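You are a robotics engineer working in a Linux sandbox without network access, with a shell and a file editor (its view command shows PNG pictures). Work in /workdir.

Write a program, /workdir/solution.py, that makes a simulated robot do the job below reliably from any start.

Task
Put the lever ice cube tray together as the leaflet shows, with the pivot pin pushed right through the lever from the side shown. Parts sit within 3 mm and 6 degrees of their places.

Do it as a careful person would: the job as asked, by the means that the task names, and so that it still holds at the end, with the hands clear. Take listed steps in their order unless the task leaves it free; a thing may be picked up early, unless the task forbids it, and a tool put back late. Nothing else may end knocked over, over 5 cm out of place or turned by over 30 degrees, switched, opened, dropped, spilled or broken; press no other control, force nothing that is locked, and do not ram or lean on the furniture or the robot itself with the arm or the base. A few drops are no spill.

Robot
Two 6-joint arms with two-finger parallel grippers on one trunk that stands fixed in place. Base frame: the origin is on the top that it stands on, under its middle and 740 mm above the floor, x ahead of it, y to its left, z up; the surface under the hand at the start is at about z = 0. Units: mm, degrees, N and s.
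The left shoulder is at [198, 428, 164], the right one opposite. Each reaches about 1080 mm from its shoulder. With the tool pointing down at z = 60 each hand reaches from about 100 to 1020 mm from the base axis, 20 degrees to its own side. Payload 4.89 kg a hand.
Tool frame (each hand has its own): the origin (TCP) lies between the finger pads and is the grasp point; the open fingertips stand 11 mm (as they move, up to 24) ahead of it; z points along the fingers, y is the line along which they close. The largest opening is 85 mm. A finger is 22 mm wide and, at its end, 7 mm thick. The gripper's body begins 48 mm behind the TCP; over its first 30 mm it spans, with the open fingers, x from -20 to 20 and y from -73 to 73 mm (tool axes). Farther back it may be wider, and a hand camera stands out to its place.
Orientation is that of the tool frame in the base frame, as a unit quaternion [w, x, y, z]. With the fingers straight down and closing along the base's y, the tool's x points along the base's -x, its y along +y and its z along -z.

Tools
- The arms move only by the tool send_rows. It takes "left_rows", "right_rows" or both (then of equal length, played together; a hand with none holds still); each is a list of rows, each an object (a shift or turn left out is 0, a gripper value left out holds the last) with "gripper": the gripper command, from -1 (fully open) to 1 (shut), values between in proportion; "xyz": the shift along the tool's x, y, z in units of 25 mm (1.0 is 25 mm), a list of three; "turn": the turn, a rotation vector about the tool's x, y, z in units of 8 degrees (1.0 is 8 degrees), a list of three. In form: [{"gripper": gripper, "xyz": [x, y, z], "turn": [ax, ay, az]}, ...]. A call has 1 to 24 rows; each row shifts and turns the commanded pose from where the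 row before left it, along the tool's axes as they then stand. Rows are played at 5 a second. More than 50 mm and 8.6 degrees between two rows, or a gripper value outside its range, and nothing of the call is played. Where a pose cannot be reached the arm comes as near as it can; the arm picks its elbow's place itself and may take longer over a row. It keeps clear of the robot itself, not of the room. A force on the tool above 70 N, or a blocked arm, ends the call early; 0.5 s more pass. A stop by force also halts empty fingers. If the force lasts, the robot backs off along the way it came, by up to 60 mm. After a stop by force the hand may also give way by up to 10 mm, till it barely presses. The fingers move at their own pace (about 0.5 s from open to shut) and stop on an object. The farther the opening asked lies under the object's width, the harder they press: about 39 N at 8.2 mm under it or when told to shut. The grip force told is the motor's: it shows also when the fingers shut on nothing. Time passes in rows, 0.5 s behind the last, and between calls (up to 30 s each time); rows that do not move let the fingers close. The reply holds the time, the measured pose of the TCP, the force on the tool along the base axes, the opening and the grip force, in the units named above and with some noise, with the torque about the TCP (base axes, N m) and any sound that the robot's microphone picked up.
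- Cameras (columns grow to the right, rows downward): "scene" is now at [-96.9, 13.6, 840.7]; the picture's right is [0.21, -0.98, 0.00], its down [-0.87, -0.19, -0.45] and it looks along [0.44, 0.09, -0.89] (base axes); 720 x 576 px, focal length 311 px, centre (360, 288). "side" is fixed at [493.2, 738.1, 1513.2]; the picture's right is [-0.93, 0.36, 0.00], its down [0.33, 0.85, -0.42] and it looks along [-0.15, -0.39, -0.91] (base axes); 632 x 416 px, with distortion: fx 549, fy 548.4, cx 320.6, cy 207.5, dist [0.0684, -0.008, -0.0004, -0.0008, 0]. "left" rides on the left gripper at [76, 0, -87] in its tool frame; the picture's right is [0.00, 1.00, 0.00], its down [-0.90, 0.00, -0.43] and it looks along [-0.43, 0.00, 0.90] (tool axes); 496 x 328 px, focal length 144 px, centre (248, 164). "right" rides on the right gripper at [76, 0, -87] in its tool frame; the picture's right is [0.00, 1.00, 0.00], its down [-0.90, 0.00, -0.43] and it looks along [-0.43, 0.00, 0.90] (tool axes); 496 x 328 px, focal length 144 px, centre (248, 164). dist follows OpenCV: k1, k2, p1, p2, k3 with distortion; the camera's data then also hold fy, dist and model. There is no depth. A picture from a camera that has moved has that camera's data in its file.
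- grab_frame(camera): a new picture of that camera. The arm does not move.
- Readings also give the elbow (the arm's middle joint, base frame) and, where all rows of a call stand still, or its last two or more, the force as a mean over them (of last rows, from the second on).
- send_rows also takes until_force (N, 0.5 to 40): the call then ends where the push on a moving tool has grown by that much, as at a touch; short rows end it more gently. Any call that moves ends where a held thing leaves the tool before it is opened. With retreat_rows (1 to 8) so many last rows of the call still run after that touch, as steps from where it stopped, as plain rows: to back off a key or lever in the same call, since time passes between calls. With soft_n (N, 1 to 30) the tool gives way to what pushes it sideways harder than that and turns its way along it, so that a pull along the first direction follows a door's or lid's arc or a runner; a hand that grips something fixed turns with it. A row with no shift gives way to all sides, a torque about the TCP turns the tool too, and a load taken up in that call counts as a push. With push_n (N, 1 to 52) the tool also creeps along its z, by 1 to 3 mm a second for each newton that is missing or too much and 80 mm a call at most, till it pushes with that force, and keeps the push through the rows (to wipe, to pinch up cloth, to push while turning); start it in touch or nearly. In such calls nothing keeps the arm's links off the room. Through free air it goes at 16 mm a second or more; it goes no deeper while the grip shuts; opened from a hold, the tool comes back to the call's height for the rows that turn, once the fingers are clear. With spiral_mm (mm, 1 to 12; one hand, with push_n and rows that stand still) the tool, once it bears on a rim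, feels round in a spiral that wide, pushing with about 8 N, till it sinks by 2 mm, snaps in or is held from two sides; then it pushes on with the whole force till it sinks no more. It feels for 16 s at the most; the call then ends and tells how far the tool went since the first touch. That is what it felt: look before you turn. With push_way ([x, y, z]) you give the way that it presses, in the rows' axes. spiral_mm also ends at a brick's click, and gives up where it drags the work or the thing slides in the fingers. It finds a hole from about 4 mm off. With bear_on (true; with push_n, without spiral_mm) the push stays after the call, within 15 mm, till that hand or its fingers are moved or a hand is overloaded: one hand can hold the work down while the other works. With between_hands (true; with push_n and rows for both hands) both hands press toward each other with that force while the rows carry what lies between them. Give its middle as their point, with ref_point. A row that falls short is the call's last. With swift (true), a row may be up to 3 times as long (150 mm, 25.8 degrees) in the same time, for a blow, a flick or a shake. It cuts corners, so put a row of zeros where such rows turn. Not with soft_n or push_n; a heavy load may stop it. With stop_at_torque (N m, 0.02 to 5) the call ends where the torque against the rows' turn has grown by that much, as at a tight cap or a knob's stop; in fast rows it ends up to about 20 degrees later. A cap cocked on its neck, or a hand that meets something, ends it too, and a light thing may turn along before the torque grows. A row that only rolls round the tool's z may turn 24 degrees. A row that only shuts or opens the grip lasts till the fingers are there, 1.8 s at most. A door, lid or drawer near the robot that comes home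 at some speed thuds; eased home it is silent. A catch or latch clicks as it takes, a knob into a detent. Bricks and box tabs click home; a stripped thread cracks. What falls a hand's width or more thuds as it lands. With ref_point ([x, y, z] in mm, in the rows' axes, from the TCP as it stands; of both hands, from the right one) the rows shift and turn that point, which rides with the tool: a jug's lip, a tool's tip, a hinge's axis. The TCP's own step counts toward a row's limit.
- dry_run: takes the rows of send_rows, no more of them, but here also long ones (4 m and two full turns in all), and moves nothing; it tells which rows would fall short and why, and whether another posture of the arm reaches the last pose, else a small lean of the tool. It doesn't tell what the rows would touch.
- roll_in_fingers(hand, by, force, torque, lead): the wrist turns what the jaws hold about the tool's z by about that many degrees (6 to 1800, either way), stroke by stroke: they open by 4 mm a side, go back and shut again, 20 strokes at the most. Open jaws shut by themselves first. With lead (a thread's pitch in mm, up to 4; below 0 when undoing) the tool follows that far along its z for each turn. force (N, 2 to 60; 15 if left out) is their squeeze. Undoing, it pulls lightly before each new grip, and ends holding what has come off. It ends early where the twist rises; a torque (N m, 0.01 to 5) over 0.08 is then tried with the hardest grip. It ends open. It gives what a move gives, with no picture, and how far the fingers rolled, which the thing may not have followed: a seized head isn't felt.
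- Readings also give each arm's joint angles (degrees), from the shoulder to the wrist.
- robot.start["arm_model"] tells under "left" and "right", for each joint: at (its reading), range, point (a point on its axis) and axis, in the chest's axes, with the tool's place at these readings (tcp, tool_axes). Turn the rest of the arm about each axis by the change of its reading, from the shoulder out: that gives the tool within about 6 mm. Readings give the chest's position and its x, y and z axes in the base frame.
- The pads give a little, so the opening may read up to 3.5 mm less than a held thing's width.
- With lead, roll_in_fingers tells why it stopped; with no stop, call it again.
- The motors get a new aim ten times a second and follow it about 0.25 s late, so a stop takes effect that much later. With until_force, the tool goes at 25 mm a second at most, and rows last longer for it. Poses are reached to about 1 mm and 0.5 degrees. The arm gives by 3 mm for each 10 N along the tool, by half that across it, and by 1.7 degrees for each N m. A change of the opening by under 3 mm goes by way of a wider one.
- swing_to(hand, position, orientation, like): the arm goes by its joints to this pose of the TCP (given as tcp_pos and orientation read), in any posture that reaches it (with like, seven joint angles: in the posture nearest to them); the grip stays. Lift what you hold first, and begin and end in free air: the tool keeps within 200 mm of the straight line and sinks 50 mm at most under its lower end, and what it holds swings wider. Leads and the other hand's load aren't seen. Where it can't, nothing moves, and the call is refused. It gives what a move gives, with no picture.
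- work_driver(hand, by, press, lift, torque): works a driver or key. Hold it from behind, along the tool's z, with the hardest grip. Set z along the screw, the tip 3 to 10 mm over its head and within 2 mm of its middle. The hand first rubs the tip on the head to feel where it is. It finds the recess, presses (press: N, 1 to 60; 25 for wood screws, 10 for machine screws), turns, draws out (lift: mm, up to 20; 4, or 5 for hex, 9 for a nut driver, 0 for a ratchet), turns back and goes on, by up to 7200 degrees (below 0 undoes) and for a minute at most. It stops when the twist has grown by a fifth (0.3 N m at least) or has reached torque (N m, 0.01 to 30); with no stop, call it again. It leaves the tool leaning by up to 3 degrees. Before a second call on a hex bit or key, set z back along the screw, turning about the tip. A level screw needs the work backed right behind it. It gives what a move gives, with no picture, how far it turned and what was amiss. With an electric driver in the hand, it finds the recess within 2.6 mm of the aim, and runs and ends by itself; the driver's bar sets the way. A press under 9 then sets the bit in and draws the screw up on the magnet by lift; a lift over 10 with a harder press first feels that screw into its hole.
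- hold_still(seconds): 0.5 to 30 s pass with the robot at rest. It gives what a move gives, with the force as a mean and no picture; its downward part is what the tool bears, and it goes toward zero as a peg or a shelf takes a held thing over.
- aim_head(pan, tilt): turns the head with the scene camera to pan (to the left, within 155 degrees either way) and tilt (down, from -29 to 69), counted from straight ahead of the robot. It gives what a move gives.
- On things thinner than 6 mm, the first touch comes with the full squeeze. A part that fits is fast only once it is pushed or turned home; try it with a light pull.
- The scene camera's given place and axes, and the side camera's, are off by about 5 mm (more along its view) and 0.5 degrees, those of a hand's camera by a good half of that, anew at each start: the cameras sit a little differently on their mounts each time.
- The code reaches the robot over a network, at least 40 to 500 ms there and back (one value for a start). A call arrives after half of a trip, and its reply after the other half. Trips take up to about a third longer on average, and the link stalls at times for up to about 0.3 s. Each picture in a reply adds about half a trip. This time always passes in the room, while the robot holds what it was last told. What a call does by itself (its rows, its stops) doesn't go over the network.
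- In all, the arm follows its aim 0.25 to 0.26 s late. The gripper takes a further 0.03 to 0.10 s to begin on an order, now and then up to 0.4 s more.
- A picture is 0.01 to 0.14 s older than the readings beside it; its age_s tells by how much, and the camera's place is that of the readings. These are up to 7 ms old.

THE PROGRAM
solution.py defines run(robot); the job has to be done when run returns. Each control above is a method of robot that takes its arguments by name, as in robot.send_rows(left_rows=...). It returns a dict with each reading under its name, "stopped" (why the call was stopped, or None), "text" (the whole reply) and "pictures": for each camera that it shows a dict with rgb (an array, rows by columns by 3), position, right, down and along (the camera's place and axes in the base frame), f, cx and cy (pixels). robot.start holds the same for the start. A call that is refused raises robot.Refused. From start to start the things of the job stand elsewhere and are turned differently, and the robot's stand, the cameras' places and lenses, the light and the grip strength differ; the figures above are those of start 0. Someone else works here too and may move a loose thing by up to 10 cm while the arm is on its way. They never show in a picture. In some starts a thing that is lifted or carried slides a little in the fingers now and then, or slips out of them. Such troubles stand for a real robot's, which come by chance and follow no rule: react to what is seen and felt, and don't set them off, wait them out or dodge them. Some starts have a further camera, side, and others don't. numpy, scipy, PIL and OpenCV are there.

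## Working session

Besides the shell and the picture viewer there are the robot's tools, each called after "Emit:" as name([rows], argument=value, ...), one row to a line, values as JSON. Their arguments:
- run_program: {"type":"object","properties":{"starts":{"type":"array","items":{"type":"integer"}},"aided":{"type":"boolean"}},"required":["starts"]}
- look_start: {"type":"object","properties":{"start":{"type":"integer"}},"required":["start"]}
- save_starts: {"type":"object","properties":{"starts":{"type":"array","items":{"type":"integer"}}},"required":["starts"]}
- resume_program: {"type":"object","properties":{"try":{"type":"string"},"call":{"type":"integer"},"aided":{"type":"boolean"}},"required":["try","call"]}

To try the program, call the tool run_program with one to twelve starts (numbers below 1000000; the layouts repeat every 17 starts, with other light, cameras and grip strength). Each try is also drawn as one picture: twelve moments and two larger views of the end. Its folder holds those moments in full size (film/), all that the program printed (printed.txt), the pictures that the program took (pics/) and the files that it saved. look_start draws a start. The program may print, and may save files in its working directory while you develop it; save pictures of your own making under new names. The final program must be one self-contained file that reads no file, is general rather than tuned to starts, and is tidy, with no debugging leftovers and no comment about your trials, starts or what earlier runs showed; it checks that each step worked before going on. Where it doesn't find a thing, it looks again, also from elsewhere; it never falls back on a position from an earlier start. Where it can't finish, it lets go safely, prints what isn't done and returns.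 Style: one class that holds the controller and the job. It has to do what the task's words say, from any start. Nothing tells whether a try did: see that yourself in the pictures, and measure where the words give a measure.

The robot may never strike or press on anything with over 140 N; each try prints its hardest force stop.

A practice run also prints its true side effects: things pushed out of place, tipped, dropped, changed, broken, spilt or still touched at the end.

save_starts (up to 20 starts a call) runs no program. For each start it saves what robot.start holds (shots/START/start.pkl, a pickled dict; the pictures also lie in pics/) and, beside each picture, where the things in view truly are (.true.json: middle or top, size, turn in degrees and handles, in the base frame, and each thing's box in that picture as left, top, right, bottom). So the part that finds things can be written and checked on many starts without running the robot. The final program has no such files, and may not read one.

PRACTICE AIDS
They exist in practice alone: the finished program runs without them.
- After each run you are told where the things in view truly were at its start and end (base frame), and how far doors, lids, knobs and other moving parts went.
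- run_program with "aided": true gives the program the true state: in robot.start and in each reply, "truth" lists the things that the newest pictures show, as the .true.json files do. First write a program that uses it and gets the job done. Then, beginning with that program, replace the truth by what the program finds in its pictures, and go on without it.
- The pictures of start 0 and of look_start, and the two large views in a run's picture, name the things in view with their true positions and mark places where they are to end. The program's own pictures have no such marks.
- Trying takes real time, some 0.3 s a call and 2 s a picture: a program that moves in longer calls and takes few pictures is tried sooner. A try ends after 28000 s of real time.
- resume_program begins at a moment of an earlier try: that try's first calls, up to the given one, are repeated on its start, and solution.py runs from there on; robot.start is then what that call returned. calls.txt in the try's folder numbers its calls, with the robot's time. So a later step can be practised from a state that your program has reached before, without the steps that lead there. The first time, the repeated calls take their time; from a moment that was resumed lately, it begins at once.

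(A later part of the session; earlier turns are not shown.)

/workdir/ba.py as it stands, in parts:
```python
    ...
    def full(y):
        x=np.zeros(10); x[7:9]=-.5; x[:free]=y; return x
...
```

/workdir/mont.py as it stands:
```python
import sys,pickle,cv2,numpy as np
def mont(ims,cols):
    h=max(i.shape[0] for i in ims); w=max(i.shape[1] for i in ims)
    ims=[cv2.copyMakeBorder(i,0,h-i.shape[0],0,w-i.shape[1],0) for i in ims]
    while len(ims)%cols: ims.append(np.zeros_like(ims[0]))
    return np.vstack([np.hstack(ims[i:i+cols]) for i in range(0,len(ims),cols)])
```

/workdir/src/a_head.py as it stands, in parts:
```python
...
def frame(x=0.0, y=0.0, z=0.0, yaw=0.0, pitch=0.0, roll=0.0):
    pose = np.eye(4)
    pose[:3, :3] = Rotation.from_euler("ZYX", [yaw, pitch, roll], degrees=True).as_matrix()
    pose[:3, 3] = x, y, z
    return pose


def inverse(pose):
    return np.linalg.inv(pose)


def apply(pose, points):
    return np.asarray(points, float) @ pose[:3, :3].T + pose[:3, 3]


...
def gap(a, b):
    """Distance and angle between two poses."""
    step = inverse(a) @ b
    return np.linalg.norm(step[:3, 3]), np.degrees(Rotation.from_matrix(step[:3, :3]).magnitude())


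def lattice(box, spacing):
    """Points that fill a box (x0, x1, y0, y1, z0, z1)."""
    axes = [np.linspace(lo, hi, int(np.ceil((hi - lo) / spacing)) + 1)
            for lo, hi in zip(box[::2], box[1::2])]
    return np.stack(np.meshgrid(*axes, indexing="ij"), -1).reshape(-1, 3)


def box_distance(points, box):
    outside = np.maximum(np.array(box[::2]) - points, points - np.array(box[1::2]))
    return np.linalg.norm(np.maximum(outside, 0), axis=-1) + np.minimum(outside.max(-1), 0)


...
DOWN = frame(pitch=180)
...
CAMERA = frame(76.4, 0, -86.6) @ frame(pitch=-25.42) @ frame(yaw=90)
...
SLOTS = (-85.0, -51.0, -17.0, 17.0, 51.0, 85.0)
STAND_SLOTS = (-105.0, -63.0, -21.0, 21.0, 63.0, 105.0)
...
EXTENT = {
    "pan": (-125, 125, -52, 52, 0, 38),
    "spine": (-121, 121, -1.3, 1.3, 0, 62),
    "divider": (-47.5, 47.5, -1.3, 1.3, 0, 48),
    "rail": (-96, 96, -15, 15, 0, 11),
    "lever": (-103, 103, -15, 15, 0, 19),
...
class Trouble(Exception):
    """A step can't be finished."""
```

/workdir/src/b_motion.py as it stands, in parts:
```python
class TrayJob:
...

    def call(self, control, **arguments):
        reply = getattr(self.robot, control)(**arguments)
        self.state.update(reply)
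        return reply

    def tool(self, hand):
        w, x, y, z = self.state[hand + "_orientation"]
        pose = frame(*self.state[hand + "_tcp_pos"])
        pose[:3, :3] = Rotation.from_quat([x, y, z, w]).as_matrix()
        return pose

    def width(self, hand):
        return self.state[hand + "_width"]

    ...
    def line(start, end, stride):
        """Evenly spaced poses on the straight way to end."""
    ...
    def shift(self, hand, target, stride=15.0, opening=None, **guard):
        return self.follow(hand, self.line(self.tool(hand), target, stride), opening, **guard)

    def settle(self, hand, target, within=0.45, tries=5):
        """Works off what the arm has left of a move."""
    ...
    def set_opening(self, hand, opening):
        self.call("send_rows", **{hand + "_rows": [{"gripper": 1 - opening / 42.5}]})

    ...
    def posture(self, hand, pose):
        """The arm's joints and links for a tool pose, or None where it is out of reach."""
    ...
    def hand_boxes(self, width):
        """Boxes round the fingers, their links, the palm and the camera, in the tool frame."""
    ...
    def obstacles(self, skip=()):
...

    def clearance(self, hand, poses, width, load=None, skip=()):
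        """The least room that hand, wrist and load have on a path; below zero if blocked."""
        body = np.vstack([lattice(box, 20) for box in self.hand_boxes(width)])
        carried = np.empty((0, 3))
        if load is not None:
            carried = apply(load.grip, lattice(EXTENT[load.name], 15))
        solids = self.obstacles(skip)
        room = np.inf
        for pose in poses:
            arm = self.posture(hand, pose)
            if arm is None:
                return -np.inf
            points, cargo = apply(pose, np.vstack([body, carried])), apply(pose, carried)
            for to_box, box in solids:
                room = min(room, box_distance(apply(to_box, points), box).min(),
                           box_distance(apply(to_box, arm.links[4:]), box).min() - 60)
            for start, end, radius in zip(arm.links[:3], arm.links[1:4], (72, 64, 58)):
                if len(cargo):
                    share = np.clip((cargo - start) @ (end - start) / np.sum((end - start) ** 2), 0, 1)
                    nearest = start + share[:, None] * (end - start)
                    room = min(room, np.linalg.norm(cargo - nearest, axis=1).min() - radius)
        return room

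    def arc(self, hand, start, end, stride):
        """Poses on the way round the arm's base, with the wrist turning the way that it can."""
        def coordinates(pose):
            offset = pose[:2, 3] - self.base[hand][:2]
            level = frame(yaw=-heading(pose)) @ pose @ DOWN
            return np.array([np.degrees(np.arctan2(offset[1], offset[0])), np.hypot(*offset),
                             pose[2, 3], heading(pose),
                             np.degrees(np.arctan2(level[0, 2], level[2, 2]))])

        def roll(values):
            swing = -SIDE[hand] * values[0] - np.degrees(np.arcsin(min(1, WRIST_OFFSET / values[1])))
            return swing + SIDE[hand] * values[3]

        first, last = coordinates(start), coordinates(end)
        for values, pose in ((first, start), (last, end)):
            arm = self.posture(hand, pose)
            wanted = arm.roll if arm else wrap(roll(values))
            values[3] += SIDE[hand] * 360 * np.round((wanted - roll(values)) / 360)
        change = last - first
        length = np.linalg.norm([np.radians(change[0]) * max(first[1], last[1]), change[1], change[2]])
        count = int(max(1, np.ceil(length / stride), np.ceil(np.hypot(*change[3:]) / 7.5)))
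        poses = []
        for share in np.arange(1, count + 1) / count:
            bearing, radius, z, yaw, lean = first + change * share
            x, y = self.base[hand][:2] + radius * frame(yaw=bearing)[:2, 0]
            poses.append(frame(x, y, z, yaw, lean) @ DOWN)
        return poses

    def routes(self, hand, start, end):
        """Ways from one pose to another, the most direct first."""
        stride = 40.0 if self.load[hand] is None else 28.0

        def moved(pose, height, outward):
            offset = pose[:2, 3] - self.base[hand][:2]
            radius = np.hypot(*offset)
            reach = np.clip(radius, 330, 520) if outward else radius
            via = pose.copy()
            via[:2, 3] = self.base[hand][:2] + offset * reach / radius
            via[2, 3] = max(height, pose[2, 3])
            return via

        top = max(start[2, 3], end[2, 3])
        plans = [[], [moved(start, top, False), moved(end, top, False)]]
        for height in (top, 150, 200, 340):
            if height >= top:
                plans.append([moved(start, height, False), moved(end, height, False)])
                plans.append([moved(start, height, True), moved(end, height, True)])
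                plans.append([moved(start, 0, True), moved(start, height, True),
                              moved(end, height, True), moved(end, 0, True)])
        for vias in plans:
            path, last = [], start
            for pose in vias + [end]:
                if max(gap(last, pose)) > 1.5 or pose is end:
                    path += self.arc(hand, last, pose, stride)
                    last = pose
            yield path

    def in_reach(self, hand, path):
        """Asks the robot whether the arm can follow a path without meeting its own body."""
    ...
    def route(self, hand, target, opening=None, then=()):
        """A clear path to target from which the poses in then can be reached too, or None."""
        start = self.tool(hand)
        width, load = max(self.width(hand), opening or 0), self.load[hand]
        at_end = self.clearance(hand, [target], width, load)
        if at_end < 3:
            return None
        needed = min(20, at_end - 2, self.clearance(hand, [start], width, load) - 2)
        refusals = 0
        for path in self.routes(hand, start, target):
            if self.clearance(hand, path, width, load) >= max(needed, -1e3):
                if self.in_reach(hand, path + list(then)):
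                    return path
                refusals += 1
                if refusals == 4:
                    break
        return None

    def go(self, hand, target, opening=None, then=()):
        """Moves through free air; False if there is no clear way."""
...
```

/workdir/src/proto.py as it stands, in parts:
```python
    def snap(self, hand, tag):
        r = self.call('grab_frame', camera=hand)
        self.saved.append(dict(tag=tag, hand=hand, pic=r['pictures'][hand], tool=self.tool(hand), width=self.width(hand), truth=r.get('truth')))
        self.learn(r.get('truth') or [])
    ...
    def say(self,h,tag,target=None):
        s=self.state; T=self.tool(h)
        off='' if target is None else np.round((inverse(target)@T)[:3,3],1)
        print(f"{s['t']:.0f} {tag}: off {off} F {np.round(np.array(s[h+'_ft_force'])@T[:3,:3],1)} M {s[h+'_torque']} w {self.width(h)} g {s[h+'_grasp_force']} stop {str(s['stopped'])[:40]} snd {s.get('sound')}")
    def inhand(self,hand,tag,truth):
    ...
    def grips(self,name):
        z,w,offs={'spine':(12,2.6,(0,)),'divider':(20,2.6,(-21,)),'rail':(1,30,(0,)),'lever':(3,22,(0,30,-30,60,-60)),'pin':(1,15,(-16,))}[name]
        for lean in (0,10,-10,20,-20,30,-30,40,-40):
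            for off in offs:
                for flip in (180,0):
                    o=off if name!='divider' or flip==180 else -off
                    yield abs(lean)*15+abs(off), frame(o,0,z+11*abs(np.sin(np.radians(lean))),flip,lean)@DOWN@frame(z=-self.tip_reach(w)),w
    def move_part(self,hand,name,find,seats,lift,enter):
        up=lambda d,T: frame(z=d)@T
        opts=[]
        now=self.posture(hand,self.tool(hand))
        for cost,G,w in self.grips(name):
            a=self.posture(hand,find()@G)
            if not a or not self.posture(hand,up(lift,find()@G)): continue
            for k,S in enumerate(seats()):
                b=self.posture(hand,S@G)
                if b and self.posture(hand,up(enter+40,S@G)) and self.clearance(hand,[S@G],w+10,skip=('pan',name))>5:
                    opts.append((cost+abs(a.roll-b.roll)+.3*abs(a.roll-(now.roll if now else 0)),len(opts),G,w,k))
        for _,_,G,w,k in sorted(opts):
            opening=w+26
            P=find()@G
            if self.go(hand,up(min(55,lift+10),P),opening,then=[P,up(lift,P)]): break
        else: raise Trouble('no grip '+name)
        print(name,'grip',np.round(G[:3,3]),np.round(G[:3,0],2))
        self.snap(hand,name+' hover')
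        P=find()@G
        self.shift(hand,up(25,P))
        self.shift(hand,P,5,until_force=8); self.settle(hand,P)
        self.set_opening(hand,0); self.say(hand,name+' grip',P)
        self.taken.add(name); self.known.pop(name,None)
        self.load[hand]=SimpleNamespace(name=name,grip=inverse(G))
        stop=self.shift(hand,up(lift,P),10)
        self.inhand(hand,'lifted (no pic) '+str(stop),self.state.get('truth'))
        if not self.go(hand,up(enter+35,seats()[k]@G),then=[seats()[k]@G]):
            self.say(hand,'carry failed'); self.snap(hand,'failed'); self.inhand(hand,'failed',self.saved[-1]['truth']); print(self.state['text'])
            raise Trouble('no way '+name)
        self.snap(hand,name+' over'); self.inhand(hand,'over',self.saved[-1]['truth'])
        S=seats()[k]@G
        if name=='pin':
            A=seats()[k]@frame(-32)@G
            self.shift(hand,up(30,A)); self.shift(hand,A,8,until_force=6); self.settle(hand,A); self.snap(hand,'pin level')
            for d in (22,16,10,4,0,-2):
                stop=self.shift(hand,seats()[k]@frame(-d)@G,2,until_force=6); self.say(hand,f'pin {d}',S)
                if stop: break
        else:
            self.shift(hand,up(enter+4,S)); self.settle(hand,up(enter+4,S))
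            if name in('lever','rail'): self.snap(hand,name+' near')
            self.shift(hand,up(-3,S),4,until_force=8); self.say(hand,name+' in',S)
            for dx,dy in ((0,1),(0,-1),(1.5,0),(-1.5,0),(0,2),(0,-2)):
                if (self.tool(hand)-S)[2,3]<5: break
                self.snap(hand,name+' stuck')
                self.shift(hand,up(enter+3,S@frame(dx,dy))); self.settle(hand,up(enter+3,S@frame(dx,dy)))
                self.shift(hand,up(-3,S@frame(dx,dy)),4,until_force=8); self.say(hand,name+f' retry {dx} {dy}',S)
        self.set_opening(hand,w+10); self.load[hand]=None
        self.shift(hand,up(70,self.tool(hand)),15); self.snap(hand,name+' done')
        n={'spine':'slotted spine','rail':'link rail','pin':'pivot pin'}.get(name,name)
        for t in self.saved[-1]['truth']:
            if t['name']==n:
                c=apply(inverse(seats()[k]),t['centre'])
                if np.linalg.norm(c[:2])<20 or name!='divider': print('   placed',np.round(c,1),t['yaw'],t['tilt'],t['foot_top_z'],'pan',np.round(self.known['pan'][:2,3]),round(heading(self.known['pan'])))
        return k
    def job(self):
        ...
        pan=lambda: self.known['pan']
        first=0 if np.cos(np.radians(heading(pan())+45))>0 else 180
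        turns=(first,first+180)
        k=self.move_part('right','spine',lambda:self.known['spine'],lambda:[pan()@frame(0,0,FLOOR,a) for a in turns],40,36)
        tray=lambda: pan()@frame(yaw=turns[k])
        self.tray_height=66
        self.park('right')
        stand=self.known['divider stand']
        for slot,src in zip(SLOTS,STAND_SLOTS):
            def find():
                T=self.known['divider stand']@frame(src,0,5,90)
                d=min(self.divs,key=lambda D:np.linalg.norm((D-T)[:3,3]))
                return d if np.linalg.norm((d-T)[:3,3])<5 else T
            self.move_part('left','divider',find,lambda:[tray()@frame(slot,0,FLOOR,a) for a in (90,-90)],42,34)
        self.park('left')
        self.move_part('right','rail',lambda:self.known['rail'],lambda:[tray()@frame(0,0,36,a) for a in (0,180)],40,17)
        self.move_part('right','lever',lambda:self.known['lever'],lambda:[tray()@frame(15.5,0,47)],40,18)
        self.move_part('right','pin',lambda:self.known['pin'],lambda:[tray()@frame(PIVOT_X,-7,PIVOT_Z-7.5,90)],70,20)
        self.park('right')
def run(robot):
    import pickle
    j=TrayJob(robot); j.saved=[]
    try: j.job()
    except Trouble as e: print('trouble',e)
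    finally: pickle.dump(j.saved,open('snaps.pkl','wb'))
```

```bash
cd /workdir && python - <<'E'
import pickle,numpy as np
for r in ('25','22'):
  S=pickle.load(open(f'runs/012_start{r}/snaps.pkl','rb'))
  for i,s in enumerate(S):
    T={t['name']:t for t in s['truth']}
    p=T.get('ice cube pan'); d=T.get('divider stand')
    if 18<i<33: print(r,i,s['tag'],s['tool'][:3,3].round(),s['tool'][:2,0].round(2),p and (p['centre'],p['yaw']),d and (d['centre'],d['yaw']))
E
python - <<'E'
import pickle,cv2,numpy as np,sys
sys.path.insert(0,'/workdir')
from mont import mont
ims=[]
for r,idx in (('18',[-2,-1]),('25',[23,24,26,27]),('22',[27,28,29,30])):
  S=pickle.load(open(f'/workdir/runs/012_start{r}/snaps.pkl','rb'))
  for i in idx:
    im=S[i]['pic']['rgb'][...,::-1].copy(); cv2.putText(im,f"{r} {i} {S[i]['tag']}",(4,14),0,.5,(0,255,255)); ims.append(im)
cv2.imwrite('/workdir/v/a.png',mont(ims,4))
E
```

```text
25 19 divider hover [420. 221. 102.] [-0.94  0.33] ([266.0, -46.0, 19.0], -93.0) ([393.0, 210.0, 9.0], -109.0)
25 20 divider over [289. -28. 116.] [-1.    0.05] ([266.0, -46.0, 19.0], -93.0) ([387.0, 187.0, 9.0], -108.0)
25 21 divider done [287. -31. 118.] [-1.    0.05] ([266.0, -46.0, 19.0], -93.0) ([387.0, 187.0, 9.0], -108.0)
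25 22 divider hover [399. 158. 101.] [-0.95  0.3 ] ([266.0, -46.0, 19.0], -93.0) ([387.0, 187.0, 9.0], -108.0)
25 23 divider over [286. -63. 118.] [-1.    0.05] ([263.0, -53.0, 19.0], -93.0) ([385.0, 180.0, 9.0], -109.0)
25 24 divider done [280. -71. 117.] [-1.    0.05] ([262.0, -53.0, 19.0], -94.0) ([385.0, 180.0, 9.0], -109.0)
25 25 divider hover [386. 112. 100.] [-0.94  0.33] ([262.0, -53.0, 19.0], -94.0) ([385.0, 180.0, 9.0], -109.0)
25 26 divider over [ 279. -106.  118.] [-1.    0.07] ([252.0, -73.0, 19.0], -94.0) ([378.0, 159.0, 9.0], -109.0)
25 27 divider done [ 268. -124.  118.] [-1.    0.07] ([252.0, -73.0, 19.0], -94.0) ([378.0, 159.0, 9.0], -109.0)
25 28 divider hover [363.  51. 100.] [-0.94  0.33] ([252.0, -73.0, 19.0], -94.0) ([378.0, 159.0, 9.0], -109.0)
25 29 divider over [ 269. -160.  116.] [-1.    0.07] ([252.0, -73.0, 19.0], -94.0) ([378.0, 158.0, 9.0], -109.0)
25 30 divider done [ 268. -158.  114.] [-1.    0.06] ([252.0, -73.0, 19.0], -94.0) ([378.0, 158.0, 9.0], -109.0)
25 31 rail hover [ 382. -250.   86.] [ 0.09 -1.  ] ([252.0, -73.0, 19.0], -94.0) ([378.0, 158.0, 9.0], -109.0)
25 32 rail over [251. -71. 113.] [-0.07 -1.  ] ([252.0, -73.0, 19.0], -94.0) ([378.0, 158.0, 9.0], -109.0)
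22 19 divider hover [288. 161.  99.] [-1. -0.] ([202.0, -99.0, 19.0], 29.0) ([264.0, 140.0, 9.0], -90.0)
22 20 divider over [ 196. -124.  115.] [-0.49  0.87] ([202.0, -99.0, 19.0], 29.0) ([264.0, 137.0, 9.0], -90.0)
22 21 divider done [ 196. -125.  119.] [-0.48  0.88] ([202.0, -99.0, 19.0], 29.0) ([264.0, 137.0, 9.0], -90.0)
22 22 divider hover [286. 117. 101.] [-1. -0.] ([202.0, -99.0, 19.0], 29.0) ([264.0, 137.0, 9.0], -90.0)
22 23 divider over [ 224. -110.  117.] [-0.48  0.88] ([202.0, -99.0, 19.0], 29.0) ([263.0, 135.0, 9.0], -90.0)
22 24 divider done [ 226. -109.  117.] [-0.48  0.88] ([202.0, -99.0, 19.0], 29.0) ([263.0, 135.0, 9.0], -90.0)
22 25 divider hover [284.  70. 102.] [-1.   -0.01] ([202.0, -99.0, 19.0], 29.0) ([263.0, 135.0, 9.0], -90.0)
22 26 divider over [259. -94. 116.] [-0.48  0.88] ([204.0, -102.0, 19.0], 28.0) ([263.0, 132.0, 9.0], -90.0)
22 27 divider done [259. -96. 116.] [-0.47  0.88] ([204.0, -102.0, 19.0], 28.0) ([263.0, 132.0, 9.0], -90.0)
22 28 divider hover [284.  27. 103.] [-1. -0.] ([204.0, -102.0, 19.0], 28.0) ([263.0, 132.0, 9.0], -90.0)
22 29 divider over [291. -80. 116.] [-0.47  0.88] ([192.0, -87.0, 19.0], 20.0) ([266.0, 136.0, 9.0], -89.0)
22 30 divider done [279. -78. 114.] [-0.34  0.94] ([192.0, -88.0, 19.0], 20.0) ([266.0, 136.0, 9.0], -89.0)
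22 31 rail hover [ 367. -327.   88.] [-0.42  0.91] ([192.0, -88.0, 19.0], 20.0) None
22 32 rail over [192. -89. 112.] [-0.94 -0.34] ([192.0, -88.0, 19.0], 20.0) ([266.0, 136.0, 9.0], -89.0)
```

View /workdir/v/a.png

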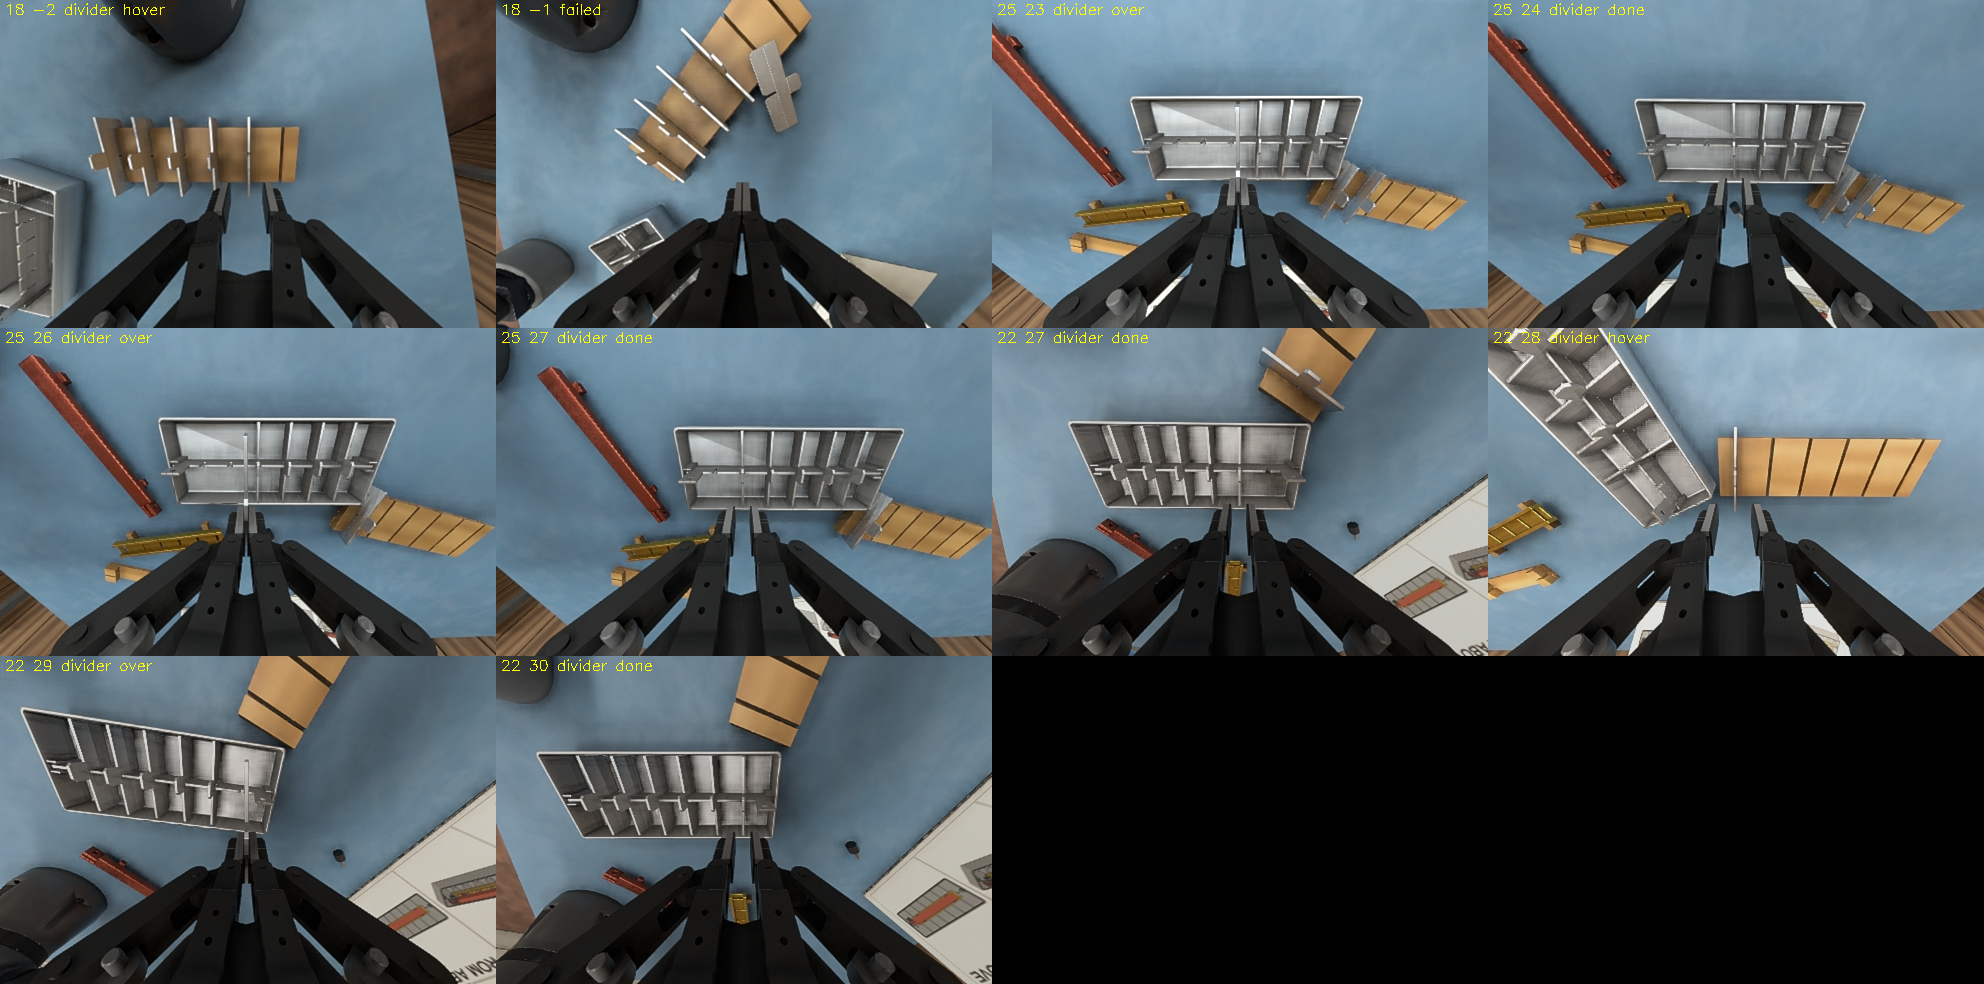

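```bash
cd /workdir && python - <<'E'
s=open('src/b_motion.py').read()
a=s.index("    def clearance("); b=s.index("    def arc(")
s=s[:a]+'''    def clearance(self, hand, poses, width, load=None, skip=()):
        """The room that hand, wrist and load have at each pose; below zero if blocked."""
        body = np.vstack([lattice(box, 20) for box in self.hand_boxes(width)])
        carried = np.empty((0, 3))
        if load is not None:
            carried = apply(load.grip, lattice(EXTENT[load.name], 15))
        solids = self.obstacles(skip)
        rooms = []
        for pose in poses:
            arm = self.posture(hand, pose)
            if arm is None:
                return np.full(len(poses), -np.inf)
            points, cargo = apply(pose, np.vstack([body, carried])), apply(pose, carried)
            room = np.inf
            for to_box, box in solids:
                room = min(room, box_distance(apply(to_box, points), box).min(),
                           box_distance(apply(to_box, arm.links[4:]), box).min() - 60)
            for start, end, radius in zip(arm.links[:3], arm.links[1:4], (72, 64, 58)):
                if len(cargo):
                    share = np.clip((cargo - start) @ (end - start) / np.sum((end - start) ** 2), 0, 1)
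                    nearest = start + share[:, None] * (end - start)
                    room = min(room, np.linalg.norm(cargo - nearest, axis=1).min() - radius)
            rooms.append(room)
        return np.array(rooms)

'''+s[b:]
a=s.index("        at_end = self.clearance("); b=s.index("                if self.in_reach(hand, path + list(then)):")
s=s[:a]+'''        at_start, at_end = self.clearance(hand, [start, target], width, load)
        if at_end < 3:
            return None
        refusals = 0
        for path in self.routes(hand, start, target):
            fine = [pose for ends in zip([start] + path, path) for pose in self.line(*ends, 16)]
            places = np.array([pose[:3, 3] for pose in fine])
            needed = np.minimum(at_start - 2 + 0.4 * np.linalg.norm(places - start[:3, 3], axis=1),
                                at_end - 2 + 0.4 * np.linalg.norm(places - target[:3, 3], axis=1))
            if np.all(self.clearance(hand, fine, width, load) >= np.minimum(needed, 16)):
'''+s[b:]
s=s.replace("for height in (top, 150, 200, 340):","for height in (top, top + 25, 150, 200, 340):")
open('src/b_motion.py','w').write(s)
s=open('src/proto.py').read()
s=s.replace("    def snap(self, hand, tag):","""    def call(self, control, **arguments):
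        reply = getattr(self.robot, control)(**arguments)
        self.state.update(reply)
        self.log.append(dict(control=control,args=arguments,tag=self.tag,reply={k:v for k,v in reply.items() if k not in('pictures',)}))
        return reply
    def snap(self, hand, tag):""")
s=s.replace("skip=('pan',name))>5","skip=('pan',name))[0]>5")
s=s.replace("'divider':(20,2.6,(-21,))","'divider':(20,2.6,(-21,)) if self.last else (33.5,2.6,(0,))")
s=s.replace("        for slot,src in zip(SLOTS,STAND_SLOTS):\n","        srcs=sorted(STAND_SLOTS,key=lambda a:np.linalg.norm((stand@frame(a)-pan())[:3,3]))\n        for slot,src in zip(SLOTS,srcs):\n            self.last=slot==85\n")
s=s.replace("42,34)","52,34)")
a=s.index("        self.snap(hand,name+' hover')"); b=s.index("        self.snap(hand,name+' over')")
s=s[:a]+'''        for attempt in range(4):
            self.tag=name+' pick'
            before=find()
            self.snap(hand,name+' hover')
            if gap(before,find())[0]>4:
                print('MOVED',name,gap(before,find())); self.go(hand,up(min(55,lift+10),find()@G),opening); self.snap(hand,name+' hover')
            P=find()@G
            self.shift(hand,up(25,P),opening=opening)
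            self.shift(hand,P,5,until_force=8); self.settle(hand,P,tries=2)
            self.set_opening(hand,0); self.say(hand,name+' grip',P)
            self.taken.add(name); self.known.pop(name,None)
            self.load[hand]=SimpleNamespace(name=name,grip=inverse(G))
            self.tag=name+' lift'; t0=self.state['t']
            self.shift(hand,up(lift,P),10)
            self.inhand(hand,'lifted',self.state.get('truth'))
            if self.width(hand)>1.2:
                self.snap(hand,name+' lifted')
                self.tag=name+' carry'
                ok=self.go(hand,up(enter+35,seats()[k]@G),then=[seats()[k]@G])
                if ok: break
                if self.width(hand)>1.2: raise Trouble('no way '+name)
            T=self.tool(hand)
            print('SLIP',self.tag,round(self.state['t']-t0,1),np.round((T-P)[:3,3]),self.state['stopped'])
            self.inhand(hand,'slipped',self.state.get('truth'))
            self.load[hand]=None; self.taken.discard(name)
            self.shift(hand,up(40,T),opening=85); self.snap(hand,name+' dropped')
            n={'spine':'slotted spine','rail':'link rail','pin':'pivot pin'}.get(name,name)
            C=[t for t in self.saved[-1]['truth'] if t['name']==n]
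            print('   now',[(t['centre'],t['yaw'],t['tilt'],t['foot_top_z']) for t in C if name!='divider' or t['foot_top_z'][1] not in (52,53)])
            for yaw in (0,90,180,270):
                if self.go(hand,frame(T[0,3],T[1,3],230,yaw)@frame(-40)@DOWN@frame(*-CAMERA[:3,3]),85): self.snap(hand,name+' dropped')
            if np.linalg.norm((T-P)[:2,3])>8 and (name in('divider','spine') or not C or C[0]['tilt']%90>3):
                if name=='spine': raise Trouble('spine lost')
                return k
            if not self.go(hand,up(min(55,lift+10),find()@G),opening): raise Trouble('no way back')
        self.tag=name+' place'
'''+s[b:]
s=s.replace("""def run(robot):
    import pickle
    j=TrayJob(robot); j.saved=[]
""","""def run(robot):
    import pickle,sys
    j=TrayJob(robot); j.saved=[]; j.log=[]; j.tag=''; j.last=False
    out=sys.stdout; sys.stdout=open('log.txt','w')
""").replace("    finally: pickle.dump(j.saved,open('snaps.pkl','wb'))","    finally:\n        pickle.dump(j.saved,open('snaps.pkl','wb')); pickle.dump(j.log,open('log.pkl','wb')); sys.stdout.close(); sys.stdout=out")
s=s.replace("        self.set_opening(hand,w+10); self.load[hand]=None\n","        if self.width(hand)<1.2: print('SLIP',self.tag,round(self.state['t']-t0,1))\n        self.tag=name+' release'\n        self.set_opening(hand,w+10); self.load[hand]=None\n")
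s=s.replace("for d in (22,16,10,4,0,-2):","for d in (22,10,0):")
open('src/proto.py','w').write(s)
E
cat src/a_head.py src/b_motion.py src/proto.py > solution.py; python -c "import solution"
```

```text
(no output)
```

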